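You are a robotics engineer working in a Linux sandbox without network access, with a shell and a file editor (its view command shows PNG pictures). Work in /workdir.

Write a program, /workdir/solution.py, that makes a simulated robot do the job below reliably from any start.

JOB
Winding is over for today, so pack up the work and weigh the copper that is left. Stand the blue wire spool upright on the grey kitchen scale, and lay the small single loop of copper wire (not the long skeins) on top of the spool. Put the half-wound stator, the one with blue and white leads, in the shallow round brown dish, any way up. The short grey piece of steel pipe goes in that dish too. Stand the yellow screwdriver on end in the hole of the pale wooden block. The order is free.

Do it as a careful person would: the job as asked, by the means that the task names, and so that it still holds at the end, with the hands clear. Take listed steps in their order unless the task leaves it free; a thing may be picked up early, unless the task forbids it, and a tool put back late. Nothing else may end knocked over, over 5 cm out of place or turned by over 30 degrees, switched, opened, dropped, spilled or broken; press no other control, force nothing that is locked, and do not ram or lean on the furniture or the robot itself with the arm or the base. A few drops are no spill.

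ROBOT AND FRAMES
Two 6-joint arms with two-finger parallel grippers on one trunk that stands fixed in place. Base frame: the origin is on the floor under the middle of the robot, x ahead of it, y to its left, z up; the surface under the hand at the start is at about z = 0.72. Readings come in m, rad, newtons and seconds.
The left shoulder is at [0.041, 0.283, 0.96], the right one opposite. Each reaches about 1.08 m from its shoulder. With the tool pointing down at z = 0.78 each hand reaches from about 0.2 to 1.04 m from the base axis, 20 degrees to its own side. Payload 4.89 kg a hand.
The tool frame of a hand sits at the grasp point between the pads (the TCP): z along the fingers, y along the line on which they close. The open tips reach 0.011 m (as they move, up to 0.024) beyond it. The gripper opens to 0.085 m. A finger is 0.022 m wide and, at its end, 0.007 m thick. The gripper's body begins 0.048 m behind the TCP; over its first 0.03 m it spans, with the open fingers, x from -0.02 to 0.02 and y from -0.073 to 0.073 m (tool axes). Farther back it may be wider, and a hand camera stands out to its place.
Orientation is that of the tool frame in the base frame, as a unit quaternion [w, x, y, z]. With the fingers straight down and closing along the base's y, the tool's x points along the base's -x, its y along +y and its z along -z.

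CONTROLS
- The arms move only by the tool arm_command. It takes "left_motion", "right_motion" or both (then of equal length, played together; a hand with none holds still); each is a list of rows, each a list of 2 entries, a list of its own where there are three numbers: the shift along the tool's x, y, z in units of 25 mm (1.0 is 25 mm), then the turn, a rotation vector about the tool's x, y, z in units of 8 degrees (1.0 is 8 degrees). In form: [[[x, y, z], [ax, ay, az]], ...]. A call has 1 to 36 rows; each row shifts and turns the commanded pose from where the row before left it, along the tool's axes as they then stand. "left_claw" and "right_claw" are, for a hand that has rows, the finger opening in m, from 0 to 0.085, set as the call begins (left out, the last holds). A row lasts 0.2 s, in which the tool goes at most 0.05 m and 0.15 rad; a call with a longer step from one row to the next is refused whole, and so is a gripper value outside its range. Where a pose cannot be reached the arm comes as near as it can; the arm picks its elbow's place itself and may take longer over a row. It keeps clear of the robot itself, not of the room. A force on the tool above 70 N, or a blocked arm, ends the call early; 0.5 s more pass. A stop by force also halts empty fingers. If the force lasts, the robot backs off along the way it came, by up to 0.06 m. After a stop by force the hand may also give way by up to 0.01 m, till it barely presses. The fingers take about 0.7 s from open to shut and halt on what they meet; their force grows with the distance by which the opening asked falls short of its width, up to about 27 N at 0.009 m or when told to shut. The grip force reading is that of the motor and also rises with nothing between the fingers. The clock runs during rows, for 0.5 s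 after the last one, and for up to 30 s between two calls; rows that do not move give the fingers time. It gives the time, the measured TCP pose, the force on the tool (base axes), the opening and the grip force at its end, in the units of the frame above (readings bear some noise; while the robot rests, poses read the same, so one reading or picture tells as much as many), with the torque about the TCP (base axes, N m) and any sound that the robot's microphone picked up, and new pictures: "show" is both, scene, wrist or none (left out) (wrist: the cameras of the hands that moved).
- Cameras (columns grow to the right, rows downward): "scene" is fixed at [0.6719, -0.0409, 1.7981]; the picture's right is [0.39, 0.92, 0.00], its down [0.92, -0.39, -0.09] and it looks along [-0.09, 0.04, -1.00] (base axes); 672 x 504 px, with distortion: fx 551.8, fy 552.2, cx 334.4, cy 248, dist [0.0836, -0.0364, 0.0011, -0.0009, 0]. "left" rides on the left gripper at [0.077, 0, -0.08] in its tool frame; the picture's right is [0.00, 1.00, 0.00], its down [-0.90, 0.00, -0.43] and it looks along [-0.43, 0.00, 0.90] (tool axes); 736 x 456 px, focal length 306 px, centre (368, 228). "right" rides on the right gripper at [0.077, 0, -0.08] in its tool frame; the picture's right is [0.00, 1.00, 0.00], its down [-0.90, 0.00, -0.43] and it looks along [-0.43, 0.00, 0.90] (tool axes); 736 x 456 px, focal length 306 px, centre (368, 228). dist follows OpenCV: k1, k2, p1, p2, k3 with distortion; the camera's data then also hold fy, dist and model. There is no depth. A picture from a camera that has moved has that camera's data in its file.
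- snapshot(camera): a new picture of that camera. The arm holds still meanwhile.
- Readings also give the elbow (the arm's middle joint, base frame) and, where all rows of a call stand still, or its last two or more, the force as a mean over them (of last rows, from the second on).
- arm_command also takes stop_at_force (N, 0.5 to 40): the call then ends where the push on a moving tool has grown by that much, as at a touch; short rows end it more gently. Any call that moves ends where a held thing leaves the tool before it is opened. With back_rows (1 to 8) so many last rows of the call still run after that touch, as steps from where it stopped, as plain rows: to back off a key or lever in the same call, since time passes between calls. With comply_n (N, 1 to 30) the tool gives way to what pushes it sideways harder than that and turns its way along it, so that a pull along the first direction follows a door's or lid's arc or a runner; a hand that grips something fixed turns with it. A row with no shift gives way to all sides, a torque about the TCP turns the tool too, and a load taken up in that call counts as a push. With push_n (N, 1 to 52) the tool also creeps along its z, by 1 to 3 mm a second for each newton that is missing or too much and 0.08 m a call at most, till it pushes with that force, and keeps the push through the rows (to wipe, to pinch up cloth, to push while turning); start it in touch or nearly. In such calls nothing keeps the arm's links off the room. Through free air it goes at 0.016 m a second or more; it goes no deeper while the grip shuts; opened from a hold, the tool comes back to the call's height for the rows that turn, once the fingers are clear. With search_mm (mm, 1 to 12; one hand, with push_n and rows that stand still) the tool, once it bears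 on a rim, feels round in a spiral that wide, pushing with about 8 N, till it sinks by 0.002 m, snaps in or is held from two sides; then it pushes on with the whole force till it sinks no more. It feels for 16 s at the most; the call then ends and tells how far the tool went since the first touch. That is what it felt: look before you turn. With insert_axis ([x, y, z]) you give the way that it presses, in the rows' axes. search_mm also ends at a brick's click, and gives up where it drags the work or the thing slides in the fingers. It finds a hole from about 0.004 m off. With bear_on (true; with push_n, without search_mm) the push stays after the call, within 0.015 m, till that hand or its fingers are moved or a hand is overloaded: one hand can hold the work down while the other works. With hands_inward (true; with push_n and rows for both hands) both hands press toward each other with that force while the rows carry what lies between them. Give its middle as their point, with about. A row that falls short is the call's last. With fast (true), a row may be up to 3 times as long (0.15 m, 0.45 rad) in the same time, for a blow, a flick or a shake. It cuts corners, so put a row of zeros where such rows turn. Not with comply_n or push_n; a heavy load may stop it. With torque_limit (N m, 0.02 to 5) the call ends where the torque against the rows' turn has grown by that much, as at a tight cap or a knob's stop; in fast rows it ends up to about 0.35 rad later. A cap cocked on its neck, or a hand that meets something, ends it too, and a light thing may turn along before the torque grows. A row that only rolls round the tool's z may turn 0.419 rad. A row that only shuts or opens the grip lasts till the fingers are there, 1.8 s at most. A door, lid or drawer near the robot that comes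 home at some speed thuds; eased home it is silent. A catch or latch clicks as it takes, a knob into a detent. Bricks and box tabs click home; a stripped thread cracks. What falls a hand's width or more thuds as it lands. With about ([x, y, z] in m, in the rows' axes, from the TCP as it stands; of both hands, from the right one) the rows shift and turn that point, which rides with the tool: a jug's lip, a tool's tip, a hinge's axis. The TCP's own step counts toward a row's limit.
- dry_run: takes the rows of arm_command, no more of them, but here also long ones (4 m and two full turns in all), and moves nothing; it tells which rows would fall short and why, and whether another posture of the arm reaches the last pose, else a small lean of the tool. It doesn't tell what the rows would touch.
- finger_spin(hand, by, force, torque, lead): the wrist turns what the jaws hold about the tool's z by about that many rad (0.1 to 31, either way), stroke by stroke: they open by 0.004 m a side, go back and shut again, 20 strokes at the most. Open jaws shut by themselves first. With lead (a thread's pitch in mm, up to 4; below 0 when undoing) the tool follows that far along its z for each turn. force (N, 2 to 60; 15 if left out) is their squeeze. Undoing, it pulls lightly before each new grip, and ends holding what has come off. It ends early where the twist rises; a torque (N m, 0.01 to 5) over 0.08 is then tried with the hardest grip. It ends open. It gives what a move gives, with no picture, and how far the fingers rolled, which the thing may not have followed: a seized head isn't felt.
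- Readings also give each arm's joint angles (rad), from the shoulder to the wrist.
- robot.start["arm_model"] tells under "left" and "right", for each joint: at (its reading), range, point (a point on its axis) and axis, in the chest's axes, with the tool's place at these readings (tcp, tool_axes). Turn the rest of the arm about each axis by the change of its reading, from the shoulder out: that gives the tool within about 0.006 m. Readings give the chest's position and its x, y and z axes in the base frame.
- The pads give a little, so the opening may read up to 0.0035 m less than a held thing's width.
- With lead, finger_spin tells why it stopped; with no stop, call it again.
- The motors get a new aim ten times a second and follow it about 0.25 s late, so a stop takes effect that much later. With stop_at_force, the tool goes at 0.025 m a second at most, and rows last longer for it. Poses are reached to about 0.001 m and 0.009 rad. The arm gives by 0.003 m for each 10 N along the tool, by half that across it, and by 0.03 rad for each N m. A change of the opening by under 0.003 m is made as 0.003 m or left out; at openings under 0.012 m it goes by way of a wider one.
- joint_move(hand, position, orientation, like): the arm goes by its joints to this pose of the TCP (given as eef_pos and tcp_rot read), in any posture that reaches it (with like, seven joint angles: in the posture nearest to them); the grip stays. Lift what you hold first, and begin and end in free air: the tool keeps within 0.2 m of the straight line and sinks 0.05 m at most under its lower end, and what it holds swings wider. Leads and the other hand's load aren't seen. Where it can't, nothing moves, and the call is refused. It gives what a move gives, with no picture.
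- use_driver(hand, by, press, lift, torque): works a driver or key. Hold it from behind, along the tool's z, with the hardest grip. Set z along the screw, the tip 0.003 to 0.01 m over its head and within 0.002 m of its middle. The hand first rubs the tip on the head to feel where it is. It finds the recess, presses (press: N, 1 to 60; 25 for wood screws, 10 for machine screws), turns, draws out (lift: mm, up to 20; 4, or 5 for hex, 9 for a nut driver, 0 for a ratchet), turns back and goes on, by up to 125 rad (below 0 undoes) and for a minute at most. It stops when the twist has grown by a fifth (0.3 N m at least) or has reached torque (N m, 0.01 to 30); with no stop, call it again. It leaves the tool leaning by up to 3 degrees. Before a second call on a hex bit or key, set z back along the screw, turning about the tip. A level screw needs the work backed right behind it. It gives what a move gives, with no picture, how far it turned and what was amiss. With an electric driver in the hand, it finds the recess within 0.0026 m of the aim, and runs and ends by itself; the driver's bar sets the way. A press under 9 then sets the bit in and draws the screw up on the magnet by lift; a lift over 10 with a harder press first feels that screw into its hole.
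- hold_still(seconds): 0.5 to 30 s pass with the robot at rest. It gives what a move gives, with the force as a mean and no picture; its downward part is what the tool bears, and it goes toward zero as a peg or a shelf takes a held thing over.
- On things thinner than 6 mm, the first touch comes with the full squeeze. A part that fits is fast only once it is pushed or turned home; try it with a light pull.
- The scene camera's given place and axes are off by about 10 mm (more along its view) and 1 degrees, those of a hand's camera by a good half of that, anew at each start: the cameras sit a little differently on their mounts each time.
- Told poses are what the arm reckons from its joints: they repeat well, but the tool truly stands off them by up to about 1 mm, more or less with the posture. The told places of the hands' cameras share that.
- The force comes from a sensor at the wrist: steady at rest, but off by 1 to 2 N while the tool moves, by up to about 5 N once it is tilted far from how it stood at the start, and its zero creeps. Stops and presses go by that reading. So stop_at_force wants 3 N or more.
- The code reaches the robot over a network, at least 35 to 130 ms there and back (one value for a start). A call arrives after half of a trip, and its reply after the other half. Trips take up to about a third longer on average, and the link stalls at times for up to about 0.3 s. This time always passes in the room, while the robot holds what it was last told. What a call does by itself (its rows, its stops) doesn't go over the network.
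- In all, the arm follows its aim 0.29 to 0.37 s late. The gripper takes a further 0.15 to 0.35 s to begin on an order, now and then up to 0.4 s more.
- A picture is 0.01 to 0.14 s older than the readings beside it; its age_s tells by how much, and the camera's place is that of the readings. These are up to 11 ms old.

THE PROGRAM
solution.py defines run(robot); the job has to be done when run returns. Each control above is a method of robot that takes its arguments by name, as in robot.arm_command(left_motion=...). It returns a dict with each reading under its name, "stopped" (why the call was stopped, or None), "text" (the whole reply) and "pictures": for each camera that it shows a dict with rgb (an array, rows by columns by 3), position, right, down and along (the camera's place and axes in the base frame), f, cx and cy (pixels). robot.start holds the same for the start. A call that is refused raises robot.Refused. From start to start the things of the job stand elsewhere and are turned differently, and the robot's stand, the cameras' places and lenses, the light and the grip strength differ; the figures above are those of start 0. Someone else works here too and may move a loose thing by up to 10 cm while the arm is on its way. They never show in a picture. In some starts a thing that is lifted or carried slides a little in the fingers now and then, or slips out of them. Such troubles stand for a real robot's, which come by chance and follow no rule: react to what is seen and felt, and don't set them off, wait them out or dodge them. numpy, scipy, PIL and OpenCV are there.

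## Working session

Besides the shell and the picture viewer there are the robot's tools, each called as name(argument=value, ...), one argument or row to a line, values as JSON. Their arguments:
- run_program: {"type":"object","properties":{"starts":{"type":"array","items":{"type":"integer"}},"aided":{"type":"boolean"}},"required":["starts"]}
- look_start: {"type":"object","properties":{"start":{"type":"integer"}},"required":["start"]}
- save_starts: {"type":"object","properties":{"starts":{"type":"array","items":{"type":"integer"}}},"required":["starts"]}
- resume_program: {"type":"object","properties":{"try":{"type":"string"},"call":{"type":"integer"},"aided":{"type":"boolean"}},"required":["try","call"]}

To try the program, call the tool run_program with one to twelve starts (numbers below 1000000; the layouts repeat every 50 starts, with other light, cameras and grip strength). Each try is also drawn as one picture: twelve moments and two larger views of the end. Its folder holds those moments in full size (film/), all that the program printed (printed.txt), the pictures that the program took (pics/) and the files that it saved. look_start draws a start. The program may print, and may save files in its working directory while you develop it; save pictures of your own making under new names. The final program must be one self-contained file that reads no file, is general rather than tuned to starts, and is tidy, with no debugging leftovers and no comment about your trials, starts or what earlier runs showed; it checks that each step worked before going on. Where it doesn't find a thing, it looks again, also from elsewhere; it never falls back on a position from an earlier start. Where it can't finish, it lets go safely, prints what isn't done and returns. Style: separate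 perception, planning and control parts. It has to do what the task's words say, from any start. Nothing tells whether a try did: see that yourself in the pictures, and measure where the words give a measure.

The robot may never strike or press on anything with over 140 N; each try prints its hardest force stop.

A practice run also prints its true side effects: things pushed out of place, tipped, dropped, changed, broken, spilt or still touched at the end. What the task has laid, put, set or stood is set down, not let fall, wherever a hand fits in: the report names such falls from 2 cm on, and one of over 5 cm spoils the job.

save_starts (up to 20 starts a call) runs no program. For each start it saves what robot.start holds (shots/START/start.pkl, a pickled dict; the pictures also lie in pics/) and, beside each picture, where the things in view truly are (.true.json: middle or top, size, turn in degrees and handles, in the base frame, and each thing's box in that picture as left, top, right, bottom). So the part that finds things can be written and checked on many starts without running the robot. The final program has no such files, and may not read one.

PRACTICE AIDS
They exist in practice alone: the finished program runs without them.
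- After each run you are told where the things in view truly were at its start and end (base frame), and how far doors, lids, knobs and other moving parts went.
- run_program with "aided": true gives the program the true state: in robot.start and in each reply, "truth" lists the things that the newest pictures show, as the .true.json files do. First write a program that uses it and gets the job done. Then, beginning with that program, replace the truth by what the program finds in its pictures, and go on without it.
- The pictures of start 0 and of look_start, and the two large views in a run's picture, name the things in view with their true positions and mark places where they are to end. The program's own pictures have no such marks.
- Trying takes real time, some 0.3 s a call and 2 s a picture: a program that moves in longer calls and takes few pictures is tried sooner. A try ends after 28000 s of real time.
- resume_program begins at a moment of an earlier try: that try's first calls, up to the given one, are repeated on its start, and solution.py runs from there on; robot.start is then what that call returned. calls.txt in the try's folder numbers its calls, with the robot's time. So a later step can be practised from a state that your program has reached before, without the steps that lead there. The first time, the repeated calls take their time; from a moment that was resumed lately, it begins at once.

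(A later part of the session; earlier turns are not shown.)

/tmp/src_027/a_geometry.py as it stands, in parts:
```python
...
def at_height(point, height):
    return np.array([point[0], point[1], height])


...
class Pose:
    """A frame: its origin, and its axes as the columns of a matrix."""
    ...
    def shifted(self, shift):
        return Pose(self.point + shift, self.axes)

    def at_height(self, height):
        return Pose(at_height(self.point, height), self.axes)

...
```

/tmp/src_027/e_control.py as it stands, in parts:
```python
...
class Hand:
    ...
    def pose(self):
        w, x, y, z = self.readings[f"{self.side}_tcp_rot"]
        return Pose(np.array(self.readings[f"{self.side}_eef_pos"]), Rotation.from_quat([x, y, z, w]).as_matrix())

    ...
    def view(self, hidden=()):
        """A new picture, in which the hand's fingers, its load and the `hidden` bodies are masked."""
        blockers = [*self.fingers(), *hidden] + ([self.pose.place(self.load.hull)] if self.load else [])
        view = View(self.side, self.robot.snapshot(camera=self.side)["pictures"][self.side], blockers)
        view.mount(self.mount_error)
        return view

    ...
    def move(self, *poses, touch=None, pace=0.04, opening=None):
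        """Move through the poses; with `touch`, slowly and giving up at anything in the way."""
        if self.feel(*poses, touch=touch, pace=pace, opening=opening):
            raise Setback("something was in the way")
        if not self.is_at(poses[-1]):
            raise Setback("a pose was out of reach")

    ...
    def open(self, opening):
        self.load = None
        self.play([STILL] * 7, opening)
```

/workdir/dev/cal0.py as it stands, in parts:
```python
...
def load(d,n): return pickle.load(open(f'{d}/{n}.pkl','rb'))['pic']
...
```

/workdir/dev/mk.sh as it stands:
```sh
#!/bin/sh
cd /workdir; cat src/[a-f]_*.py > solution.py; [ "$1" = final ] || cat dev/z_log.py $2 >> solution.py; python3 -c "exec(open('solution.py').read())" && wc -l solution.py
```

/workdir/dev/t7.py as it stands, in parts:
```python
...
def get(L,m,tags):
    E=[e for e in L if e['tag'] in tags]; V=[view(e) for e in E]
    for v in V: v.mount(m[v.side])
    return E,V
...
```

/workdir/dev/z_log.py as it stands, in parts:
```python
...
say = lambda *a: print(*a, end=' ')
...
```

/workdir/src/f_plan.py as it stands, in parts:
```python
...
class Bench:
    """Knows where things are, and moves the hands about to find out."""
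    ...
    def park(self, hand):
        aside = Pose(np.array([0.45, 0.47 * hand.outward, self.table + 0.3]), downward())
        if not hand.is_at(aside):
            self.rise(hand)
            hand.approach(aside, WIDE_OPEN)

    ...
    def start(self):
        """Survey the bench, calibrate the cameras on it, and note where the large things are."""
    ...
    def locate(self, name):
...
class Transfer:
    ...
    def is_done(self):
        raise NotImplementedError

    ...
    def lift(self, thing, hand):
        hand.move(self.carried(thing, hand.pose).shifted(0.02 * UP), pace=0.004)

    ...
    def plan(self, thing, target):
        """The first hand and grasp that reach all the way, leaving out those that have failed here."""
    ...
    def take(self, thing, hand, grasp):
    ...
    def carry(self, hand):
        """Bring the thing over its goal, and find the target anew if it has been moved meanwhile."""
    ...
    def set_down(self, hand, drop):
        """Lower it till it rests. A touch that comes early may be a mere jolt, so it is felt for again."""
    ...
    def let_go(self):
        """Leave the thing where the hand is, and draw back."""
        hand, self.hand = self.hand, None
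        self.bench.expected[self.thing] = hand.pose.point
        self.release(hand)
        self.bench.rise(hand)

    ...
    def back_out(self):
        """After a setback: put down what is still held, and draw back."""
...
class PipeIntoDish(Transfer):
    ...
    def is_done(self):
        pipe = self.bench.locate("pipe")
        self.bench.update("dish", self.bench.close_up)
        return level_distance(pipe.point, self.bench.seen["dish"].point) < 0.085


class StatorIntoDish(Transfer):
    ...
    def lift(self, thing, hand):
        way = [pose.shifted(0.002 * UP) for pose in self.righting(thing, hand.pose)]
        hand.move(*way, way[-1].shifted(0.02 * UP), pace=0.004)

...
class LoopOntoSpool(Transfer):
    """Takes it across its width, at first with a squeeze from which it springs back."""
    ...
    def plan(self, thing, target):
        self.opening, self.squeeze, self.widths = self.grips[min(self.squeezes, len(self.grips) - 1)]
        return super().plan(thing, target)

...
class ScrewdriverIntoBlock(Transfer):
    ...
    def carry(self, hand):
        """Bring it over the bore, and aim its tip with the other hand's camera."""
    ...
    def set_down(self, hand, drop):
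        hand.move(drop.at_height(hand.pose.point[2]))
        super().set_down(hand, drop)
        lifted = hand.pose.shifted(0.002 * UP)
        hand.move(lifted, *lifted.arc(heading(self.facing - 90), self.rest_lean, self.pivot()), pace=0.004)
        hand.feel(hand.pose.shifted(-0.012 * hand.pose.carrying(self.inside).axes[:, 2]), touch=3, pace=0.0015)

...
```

```bash
cd /workdir; cat dev/z_log.py; echo ------; cat dev/inj.py; ls dev runs
```

```text
# ---- dev only
import pickle
LOG, TRUTH = [], {}
NAME={'spool':'blue wire spool','scale':'kitchen scale','dish':'ceiling fan cover','block':'pale winding stand','loop':'small copper coil','pipe':'pipe drift','screwdriver':'taped screwdriver','stator':'half-wound stator'}
TAG=['start']
class Spy:
    def __init__(s, robot): s.r = robot; s.start = robot.start; s.Refused = robot.Refused; s.clock = 0
    def __getattr__(s, k):
        f = getattr(s.r, k)
        def g(**a):
            r = f(**a)
            for t in r.get('truth') or []: TRUTH[t['name']] = t
            s.clock = r.get('clock', s.clock)
            if k == 'snapshot': s.pic = r['pictures'][a['camera']]; s.vis = [t['name'] for t in r.get('truth') or []]
            else: CALLS.append((TAG[0], k, {x: (len(y) if isinstance(y, list) else y) for x, y in a.items()}, {x: y for x, y in r.items() if x not in ('pictures', 'truth')}))
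            return r
        return g
CALLS = []
def wrapm(cls, name, after=None, tag=None):
    f = getattr(cls, name) if cls else globals()[name]
    def g(*a, **k):
        old = TAG[0]
        if tag: TAG[0] = tag(*a)
        try:
            r = f(*a, **k)
            if after: after(r, *a)
            return r
        finally: TAG[0] = old
    if cls: setattr(cls, name, g)
    else: globals()[name] = g
def logview(v, hand, *a):
    pic = dict(hand.robot.pic); pic['rgb'] = cv2.imencode('.png', pic['rgb'])[1]
    LOG.append(dict(tag=TAG[0], side=hand.side, pic=pic, p=hand.pose.point, R=hand.pose.axes, w=hand.width, blockers=v.blockers, truth=dict(TRUTH), seen=hand.robot.vis, clock=hand.robot.clock))
def err(name, s):
    t = TRUTH.get(NAME[name])
    if not t: return ' @%.0f,%.0f' % tuple(middle_of(name, s)[:2] * 1e3)
    e = (middle_of(name, s) - t['centre']) * 1e3
    return '(%.0f,%.0f%s)' % (e[0], e[1], ',%.0f' % e[2] if name in ('stator', 'screwdriver') else '')
say = lambda *a: print(*a, end=' ')
wrapm(Hand, 'view', logview)
wrapm(Bench, 'survey', tag=lambda *a: 'survey')
wrapm(Bench, 'examine', lambda r, b, n, *a: say('%s %.2f%s' % (n, r.score, err(n, r)) if r else n + ' NONE'), lambda b, n, *a: 'ex_' + n)
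wrapm(Bench, 'still_there', tag=lambda b, n, *a: 'st_' + n)
wrapm(ScrewdriverIntoBlock, 'watch', tag=lambda *a: 'watch')
wrapm(None, 'match_in_place', lambda r, n, *a: say('in:%.2f' % r))
wrapm(None, 'find_held_screwdriver', lambda r, *a: say('held %.2f%s' % (r.score, err('screwdriver', r))))
wrapm(None, 'find_standing_screwdriver', lambda r, *a: say('stand %.2f %.0f' % (r.score, angle_between(r.axes[:, 2], UP))))
wrapm(None, 'accomplish', lambda r, t, *a: print('=> %s t%.0f' % (r, t.bench.hands[0].robot.clock)))
wrapm(Hand, 'grip', lambda r, h, *a: say('%s w%.1f' % (h.side[0].upper(), h.width * 1e3)))
wrapm(None, 'reddish_patch', lambda r, *a: say('red%.0f' % (r[0] * 1e6)))
wrapm(None, 'find', lambda r, n, *a: FINDS.append((n, a[3], len(LOG), [(q.score, middle_of(n, q)) for q in r])))
FINDS = []
wrapm(Transfer, 'set_down', lambda r, t, h, d: say('dz%.0f' % ((h.pose.point - d.point)[2] * 1e3)))
CAL = []
wrapm(None, 'calibrate', lambda r, *a: (CAL.append(r), print('table %.4f' % r[1])))
_run = run
def run(robot):
    try: _run(Spy(robot))
    finally: pickle.dump(dict(views=LOG, calls=CALLS, cal=CAL, finds=FINDS), open('log.pkl', 'wb'))
------

# ---- dev only: injected faults (false beliefs = "someone moved it"; forced drops = slips)
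EVENTS = {}
def pick_events(robot):
    rng = np.random.default_rng(int(abs(sum(robot.start['left_eef_pos']) + 3 * sum(robot.start['right_eef_pos'])) * 1e5) + SALT)
    for n in ('pipe', 'stator', 'spool', 'loop', 'screwdriver'):
        for kind, p in PROB.items():
            if rng.random() < (p * 1.8 if (n, kind) == ('screwdriver', 'drop') else p):
                EVENTS[n, kind] = rng.uniform(0.15, 1.0) if kind == 'drop' else rng.uniform(0.03, 0.1) * heading(rng.uniform(0, 360))
    print('EV', [(n[:4], k, (v[:2] * 1e3).round().tolist() if k != 'drop' else round(v, 2)) for (n, k), v in EVENTS.items()])
SALT, PROB = 0, dict(thing=0.17, target=0.2, drop=0.3)
_plan = Transfer.plan
def plan(self, thing, target):
    for kind, s in (('thing', thing), ('target', target)):
        if (self.thing, kind) in EVENTS:
            s.point = s.point + EVENTS.pop((self.thing, kind)); say('[moved %s]' % kind)
    return _plan(self, thing, target)
Transfer.plan = plan
ARM = []
for cls in (Transfer, ScrewdriverIntoBlock):
    def carry(self, hand, f=cls.carry):
        if (self.thing, 'drop') in EVENTS: ARM.append((self, EVENTS.pop((self.thing, 'drop'))))
        return f(self, hand)
    cls.carry = carry
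_play = Hand.play
def play(self, rows, opening=None, touch=None):
    if ARM and self.load:
        t, share = ARM.pop()
        _play(self, rows[:max(1, int(share * len(rows)))], opening, touch)
        say('[drop at %s]' % (self.pose.point * 1e3).round())
        for claw in (t.opening, t.squeeze):
            self.readings.update(self.robot.arm_command(**{self.side + '_motion': [STILL] * 6, self.side + '_claw': claw}))
        self.check_load(None)
        say('[still held]')
        return _play(self, rows[max(1, int(share * len(rows))):], opening, touch)
    return _play(self, rows, opening, touch)
Hand.play = play
_run2 = run
def run(robot):
    pick_events(robot); _run2(robot)
dev:
base.py
cal0.py
calls.py
e1.py
e10.py
e11.py
e12.py
e13.py
e14.py
e15.py
e16.py
e17.py
e18.py
e2.py
e3.py
e4.py
e5.py
e6.py
e7.py
e8.py
e9.py
h.py
h2.py
inj.py
lg.py
lib.py
meas.py
meas2.py
mk.sh
mont.py
p0.py
p1.py
p2.py
p3.py
p4.py
p5.py
p6.py
p7.py
q1.py
q10.py
q11.py
q12.py
q13.py
q14.py
q15.py
q16.py
q17.py
q2.py
q3.py
q4.py
q5.py
q6.py
q7.py
q8.py
q9.py
sol_026.py
t0.py
t1.py
t10.py
t11.py
t2.py
t3.py
t4.py
t5.py
t6.py
t7.py
t8.py
t9.py
tab.py
tab2.py
v1.py
v2.py
v3.py
v4.py
vw.py
x_loop.py
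z_log.py

runs:
003_start0
004_start0
005_start0
006_start1
006_start17
006_start4
006_start5
007_start4
008_start5
008_start7
008_start8
008_start9
009_start8
010_start5
010_start8
011_start8
012_start5
012_start8
013_start5
013_start8
014_start14
014_start15
014_start5
014_start8
015_start15
015_start8
016_start8
017_start15
017_start8
018_start14
018_start15
018_start5
018_start8
019_start0
019_start1
019_start4
019_start5
020_start0
020_start1
020_start4
020_start5
021_start0
022_start0
022_start4
023_start0
023_start1
023_start4
023_start5
024_start0
024_start1
025_start15
025_start17
025_start52
025_start53
025_start54
025_start55
025_start56
025_start58
025_start59
025_start61
025_start64
025_start72
026_start15
026_start17
026_start52
026_start55
026_start57
026_start60
026_start62
026_start63
026_start66
026_start68
026_start69
026_start70
027_start103
027_start106
027_start109
027_start111
027_start114
027_start121
027_start123
027_start124
027_start125
027_start126
027_start127
027_start128
```

```bash
cd /workdir; cat dev/q9.py; cat dev/lib.py; cat dev/calls.py; cat dev/q8.py
```

```text
import pickle,sys,glob,numpy as np
np.set_printoptions(precision=3,suppress=True,linewidth=200)
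for run in sys.argv[1:]:
  for d in sorted(glob.glob('/workdir/runs/%s*'%run)):
    L=pickle.load(open(d+'/log.pkl','rb')); C=[c for c in L['calls'] if c[1]!='dry_run']
    for i,(tag,m,a,r) in enumerate(C):
        for s in('left','right'):
            if abs(a.get(s+'_claw',0)-0.0578)<1e-4:
                out=[]
                for (_,m2,a2,r2) in C[i:i+12]:
                    if abs(a2.get(s+'_claw',0)-0.064)<1e-4: break
                    out.append('%.0f/%.1f/%.1f'%(r2[s+'_eef_pos'][2]*1e3-700,r2[s+'_width']*1e3,r2[s+'_finger_force']))
                print(d[-3:],'t%.0f'%r['clock'],' '.join(out))
import sys,time; sys.path.insert(0,'/workdir/dev')
from vw import *
exec(''.join(open('/workdir/src/'+f).read() for f in ['a_geometry.py','b_views.py','c_flat.py','d_solid.py','e_control.py','f_plan.py']))
np.set_printoptions(precision=3,suppress=True,linewidth=200)
def get(run):
    L=views(run); out=[]
    for e in L['views']:
        v=View(e['side'],e['pic'],e['blockers'])
        if L['cal']: v.mount(L['cal'][0][0][e['side']])
        v.e=e; v.tag=e['tag']; out.append(v)
    return out,(L['cal'][0][1] if L['cal'] else .7215),L
def masked(v):
    im=v.rgb.copy(); k=v.clear(); im[...,1]=np.where(k<.5,np.minimum(255,im[...,1].astype(int)+60),im[...,1]); return im
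import pickle,sys,numpy as np
from scipy.spatial.transform import Rotation as Rot
np.set_printoptions(precision=4,suppress=True,linewidth=200)
def show(run,t0,t1,full=False):
    L=pickle.load(open(f'/workdir/runs/{run}/log.pkl','rb')); clock=0
    for i,(tag,m,a,r) in enumerate(L['calls']):
        clock=r.get('clock',clock)
        if not t0<=clock<=t1: continue
        if m=='dry_run': print(i,'dry',a,r['text'][:300].replace('\n',' ')); continue
        sides=[s for s in('left','right') if s+'_motion' in a] or ['left','right']
        out=''
        for s in sides:
            w,x,y,z=r[s+'_tcp_rot']; R=Rot.from_quat([x,y,z,w]).as_matrix()
            out+=' %s p%s z%s y%s w%.1f f%.0f F%s'%(s[0].upper(),np.array(r[s+'_eef_pos']),R[:,2].round(2),R[:,1].round(2),r[s+'_width']*1e3,r[s+'_finger_force'],np.array(r[s+'_force']).round(1))
        print(i,'t%.0f'%clock,tag[:8],{k.split('_')[-1]:v for k,v in a.items()},out,(r['stopped'] or '')[:40])
        if full: print(r['text'])
if __name__=='__main__': show(sys.argv[1],float(sys.argv[2]),float(sys.argv[3]),len(sys.argv)>4)
# orthophotos of the loop at each examine
from q1 import *
tiles=[]
for run in sys.argv[1:]:
    V,z,L=get(run); last=None
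    for tag,i,vs in sets(V):
        if tag!='ex_loop': continue
        t=np.array(vs[-1].e['truth'][NAME['loop']]['centre'])
        if NAME['loop'] not in vs[1].e['seen'] or (last is not None and np.linalg.norm(t-last)<.001): continue
        last=t
        v=vs[1]; g=level_grid(t,.07,t[2],.0006)
        im=sample(v.rgb,v.project(g))[::-1,::-1].copy()
        cv2.putText(im,'%s t%.0f z%.0f'%(run[-3:],v.e['clock'],t[2]*1e3),(2,12),0,.45,(255,255,0),1); tiles.append(im)
n=6
while len(tiles)%n: tiles.append(tiles[0]*0)
cv2.imwrite('/tmp/m.png',np.vstack([np.hstack(tiles[k:k+n]) for k in range(0,len(tiles),n)])[...,::-1])
```

```bash
cd /workdir; cat runs/027_start124/printed.txt | tail -8 | cut -c1-700; python3 - <<'E'
import pickle
L=pickle.load(open('/workdir/runs/027_start124/log.pkl','rb'))
D=[(i,c) for i,c in enumerate(L['calls']) if c[1]=='dry_run']
for i,c in D[-18:][:7]:
    print(i,c[2],c[3]['text'][:600].replace('\n',' '))
print(L['views'][-1]['truth']['taped screwdriver'], L['views'][-1]['truth']['pale winding stand'])
print(L['views'][3]['truth'].get('taped screwdriver'))
E
```

```text
block 0.75(-0,-1) screwdriver 0.80(-3,-1,-2) Setback with the screwdriver: no hand reaches it.
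block 0.75(-0,-1) screwdriver 0.81(-3,-1,-2) Setback with the screwdriver: no hand reaches it.
block 0.75(-0,-1) screwdriver 0.80(-3,-1,-1) Setback with the screwdriver: no hand reaches it.
=> False t1186
stator NONE Looking over the bench for the stator.
stator 0.60(-1,-1,0) => True t1287
spool 0.72(-1,0) => True t1308
Not done: the wire loop on the spool, the screwdriver in the block.
420 {'right_motion': 15} right hand would fall short: row 5, 6 (row 5: the arm would meet the robot's body; short by 0.07 m and 0.0 rad; another posture of the arm reaches the last pose)
421 {'right_motion': 15} right hand would fall short: row 4, 5, 6, 7 (row 4: the arm would meet the robot's body; short by 0.072 m and 0.035 rad; another posture of the arm reaches the last pose)
422 {'right_motion': 15} right hand would fall short: row 5, 6 (row 5: the arm would meet the robot's body; short by 0.05 m and 0.0 rad; another posture of the arm reaches the last pose)
425 {'left_motion': 19} left hand would fall short: row 7, 8, 9, 10, 11, 12, 17, 18, 19 (row 7: the arm would meet the other arm; short by 0.065 m and 0.0 rad; no clear posture reaches the last pose from here; it does with the tool turned by [0.14, 0.0, 0.506] rad about the base axes)
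426 {'left_motion': 19} left hand would fall short: row 7, 8, 9, 10, 11, 12, 17, 18, 19 (row 7: the arm would meet the other arm; short by 0.089 m and 0.017 rad; no clear posture reaches the last pose from here; it does with the tool turned by [0.14, 0.0, 0.506] rad about the base axes)
427 {'left_motion': 19} left hand would fall short: row 7, 8, 9, 10, 11, 17, 18, 19 (row 7: the arm would meet the other arm; short by 0.048 m and 0.0 rad; no clear posture reaches the last pose from here; it does with the tool turned by [0.14, 0.0, 0.506] rad about the base axes)
428 {'right_motion': 16} right hand would fall short: row 4, 5, 6 (row 4: the arm would meet the robot's body; short by 0.004 m and 0.0 rad; another posture of the arm reaches the last pose)
{'name': 'taped screwdriver', 'centre': [0.292, -0.267, 0.753], 'size': [0.194, 0.019, 0.022], 'yaw': 8.0, 'tilt': 90, 'foot_top_z': [0.72, 0.787]} {'name': 'pale winding stand', 'centre': [0.4, -0.23, 0.742], 'size': [0.11, 0.11, 0.045], 'yaw': -90.0, 'tilt': 0, 'foot_top_z': [0.72, 0.765]}
{'name': 'taped screwdriver', 'centre': [0.656, -0.068, 0.729], 'size': [0.194, 0.019, 0.022], 'yaw': 21.0, 'tilt': 30, 'foot_top_z': [0.712, 0.747]}
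```

```bash
cd /workdir/dev; timeout 500 python3 q8.py 027_start123 027_start124 027_start125 027_start127 027_start128 026_start17 025_start17; python3 q9.py 027_start12 | cut -c1-220; cat x_loop.py | head -60
```

```text
121 t576 41/57.2/0.1 42/48.3/1.2 43/44.3/1.6 44/37.3/2.4 44/32.4/1.8 44/32.4/1.5 64/32.1/0.9 169/32.1/1.1 149/32.1/1.0
123 t505 42/57.3/0.5 43/51.2/0.2 44/45.5/0.9 45/39.5/1.5 46/32.5/1.2 46/32.5/1.8 65/32.0/1.3 170/31.5/0.1 170/31.5/0.0
123 t594 42/57.5/0.6 42/51.5/0.2 45/45.5/0.0 45/39.3/0.6 46/33.3/2.4 46/33.3/1.8 65/32.8/1.0 170/32.5/0.0 170/32.5/0.1
124 t579 41/56.7/0.1 42/50.0/0.5 44/45.1/1.0 44/39.2/0.7 45/30.8/1.5 45/30.8/2.0 64/30.8/1.5 169/30.8/1.4
125 t515 41/56.2/0.1 42/50.5/0.2 43/44.8/1.2 44/39.1/1.1 45/32.3/1.4 45/32.3/1.1 64/32.3/1.6 170/32.3/1.7
125 t592 41/56.2/0.1 42/50.5/0.2 43/44.5/0.4 44/38.8/0.9 44/33.1/1.1 44/33.1/1.8 64/32.7/0.0 64/32.7/0.0
125 t653 44/58.5/0.0 45/51.3/0.0 47/45.2/0.0 47/39.1/0.6 47/33.1/0.2 47/33.1/0.5 67/33.1/0.0 67/33.1/0.0
125 t718 44/58.5/0.1 46/51.3/0.0 47/45.2/0.0 47/39.1/0.1 49/33.1/0.1 49/33.1/0.1 68/33.1/0.1 68/33.1/0.0
125 t777 44/58.5/0.0 45/51.3/0.2 47/45.2/0.0 47/39.1/0.0 48/33.1/0.1 48/33.1/0.0 68/33.1/0.1 68/33.1/0.2
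125 t838 43/58.5/0.0 44/51.3/0.1 46/45.2/0.1 46/39.1/0.2 47/31.5/1.0 47/31.5/1.1 67/31.2/0.0 67/31.2/0.0
125 t902 44/58.5/0.3 45/51.3/0.1 47/45.2/0.1 47/39.1/0.1 48/33.1/0.1 48/33.1/0.0 68/33.1/0.1 68/33.1/0.0
125 t962 43/58.5/0.1 45/51.3/0.0 46/45.2/0.0 47/39.1/0.1 47/33.1/0.1 47/33.1/0.0 67/33.1/0.0 67/33.1/0.1
126 t534 42/56.2/0.3 43/51.1/0.1 44/44.3/1.3 45/38.9/1.9 46/33.1/0.9 46/33.1/1.1 66/33.1/1.4 168/33.1/1.8 150/33.1/1.7
127 t429 42/56.3/1.0 43/50.9/0.1 44/44.8/1.4 46/39.0/0.7 46/32.0/1.4 46/32.0/2.3 66/31.7/1.7 171/31.7/1.6
128 t697 42/56.8/0.0 43/51.9/0.0 44/43.6/2.3 45/38.1/2.0 46/30.4/1.5 46/30.4/1.7 66/30.4/1.6 170/30.4/1.6

def _run(robot):
    b = Bench(robot); b.table = 0.7215
    L, R = b.hands
    def truth(h):
        v = h.view(); t = TRUTH[NAME['loop']]; return t
    k = int(robot.start['left_eef_pos'][0] * 1e4) % 3
    b.look(L, np.array([0.72, 0.06, 0.72]), 0.3, 0, 5)
    for final in np.roll([0.034, 0.026, 0.0], k):
        t = TRUTH[NAME['loop']]; c = np.array(t['centre'])
        views = [b.look(L, c, 0.25, y, s) for y, s in ((-55, 22), (0, 8), (55, 22))]
        s = find('loop', views, c, 0.05, b.table)[0]
        print('final', final, 'score %.2f' % s.score, end=' ')
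        s = Sighting(s.point + np.r_[(c - s.point)[:2], 0], s.axes, s.score)
        yaw = both_ways(s.yaw)[0]; opening = 0.064
        g = Pose(s.place([-0.002, 0, tip_reach(opening)]), downward(yaw))
        L.move(g.shifted(0.06 * UP), opening=opening)
        L.move(g.shifted(0.003 * UP), touch=3, pace=0.004)
        f0 = L.rest()
        hit = L.feel(g.shifted(-0.012 * UP), touch=3, pace=0.001)
        f1 = L.rest(); floor = L.pose.point[2] - tip_reach(L.width) + (f1 - f0)[2] * 0.0003
        print('floor %.4f' % floor, end=' ')
        for w in list(np.arange(0.058, max(final, 0.025), -0.006)) + [final]:
            L.play(rows_along([L.pose, L.pose.at_height(floor + tip_reach(w))], 0.01) + [STILL] * 4, w)
            print('%.0f:%.0f/%.1f' % (L.width * 1e3, L.readings['left_finger_force'], L.readings['left_force'][2] - f0[2]), end=' ')
        p = L.pose; L.view()
        L.move(p.shifted(0.02 * UP), pace=0.003); f4 = L.rest()
        L.move(p.shifted(0.1 * UP - 0.1 * X)); L.move(p.shifted(0.1 * UP)); L.rest(15); t = truth(L)
        print('\n   lifted w %.1f f%.1f' % (L.width * 1e3, L.readings['left_finger_force']), 'Fz %.1f' % f4[2], 'rel', np.round((np.array(t['centre']) - L.pose.point) * 1e3), 'corner z', np.round((np.array(t['corners'])[:, 2] - L.pose.point[2]) * 1e3), end=' ')
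        L.move(p.shifted(0.01 * UP)); L.feel(p.shifted(-0.005 * UP), touch=3); L.open(opening); L.move(p.shifted(0.08 * UP)); t = truth(L)
        print('   after', t['centre'])
    b.park(L)
```

View /tmp/m.png

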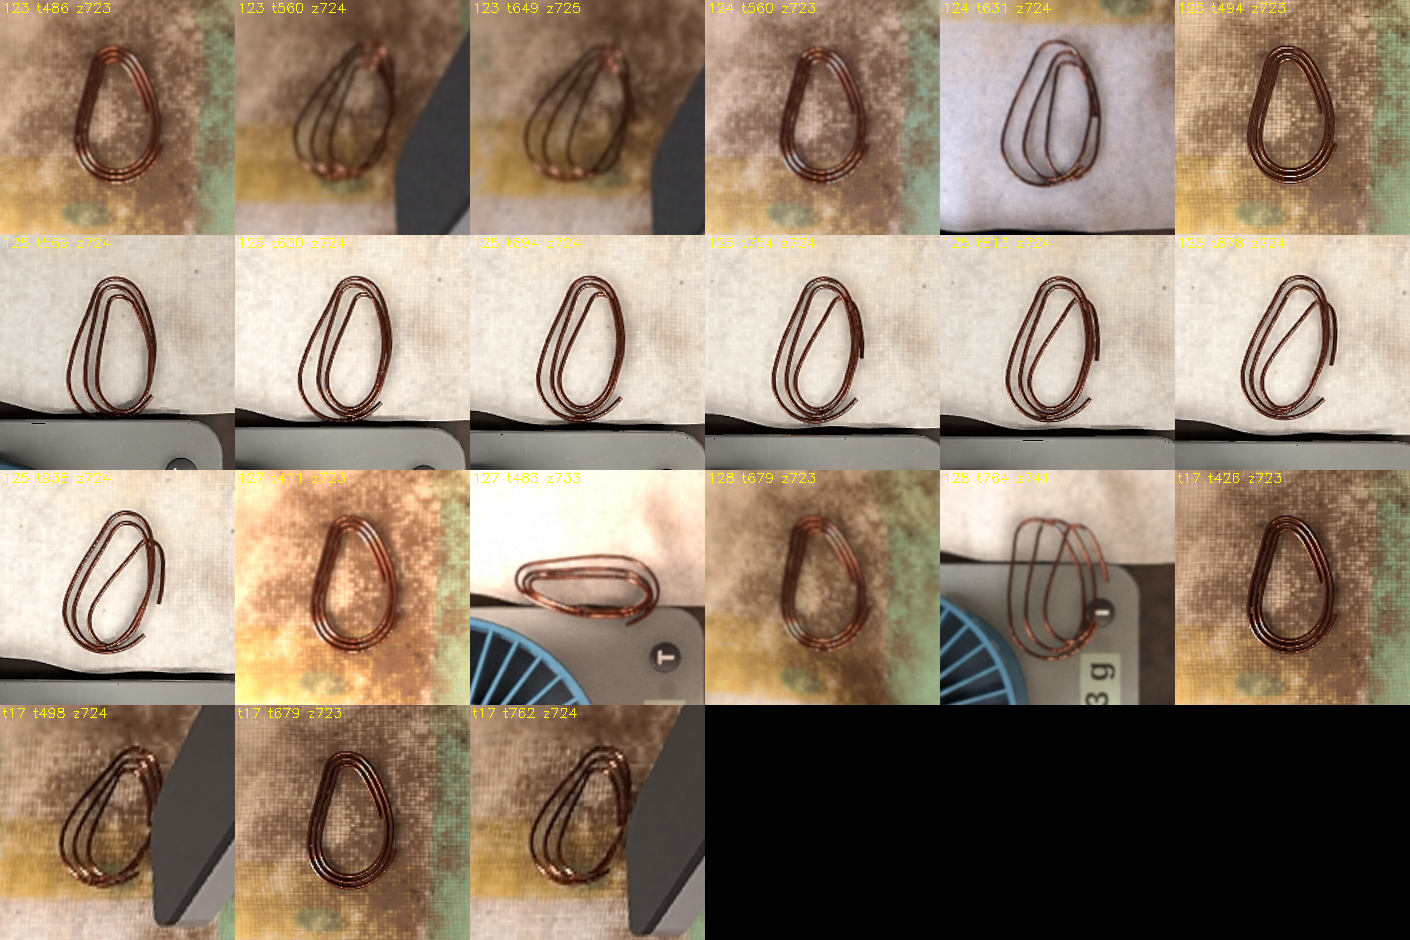

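```bash
cd /workdir; cat > dev/x_loop2.py <<'E'

def _run(robot):
    b = Bench(robot); b.start()
    rng = np.random.default_rng(int(abs(sum(robot.start['left_eef_pos']) + 3 * sum(robot.start['right_eef_pos'])) * 1e5))
    A, B, C = ((0.078, 0.024, (0.01, 0.04)), 0.0003), ((0.078, 0.024, (0.01, 0.04)), -0.0005), ((0.078, 0.015, (0.005, 0.04)), 0.0)
    F = ((0.078, 0.0, (0.0015, 0.03)), 0.0)
    first = [A, B] if rng.random() < .5 else [B, A]
    trials = [((0.064, 0.033, (0.025, 0.04)), 0.0003)] + first + [C, F, F]
    t = LoopOntoSpool(b); home = None
    for k, (grip, skim) in enumerate(trials):
        t.grips, t.skim = (grip,), skim
        say('\n#%d sq%.0f sk%.1f' % (k, grip[1] * 1e3, skim * 1e3))
        try:
            thing = b.locate('loop')
            home = thing.point if home is None else home
            t.hand, grasp = t.plan(thing, b.seen['spool'])
            h = t.hand
            t.take(thing, h, grasp); say('f%.1f' % h.grip_force); t.misses.pop()
            t.lift(thing, h); say('lift f%.1f' % h.grip_force)
            p = h.pose.at_height(0.87)
            h.move(p, p.shifted(-0.16 * X), touch=5); say('far f%.1f' % h.grip_force)
            h.view()
            if k == len(trials) - 1:
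                t.set_down(h, t.carry(h)); t.let_go(); say('DONE?', t.is_done()); break
            h.move(Pose(at_height(home, 0.87), p.axes), Pose(at_height(home, 0.81), p.axes), touch=5); say('back f%.1f HELD' % h.grip_force)
            t.let_go()
        except Setback as e:
            say('FAIL', e); t.back_out()
            if isinstance(e, Lost): break
    for h in b.hands: b.park(h)
E
dev/mk.sh dev dev/x_loop2.py
```

```text
1552 solution.py
```

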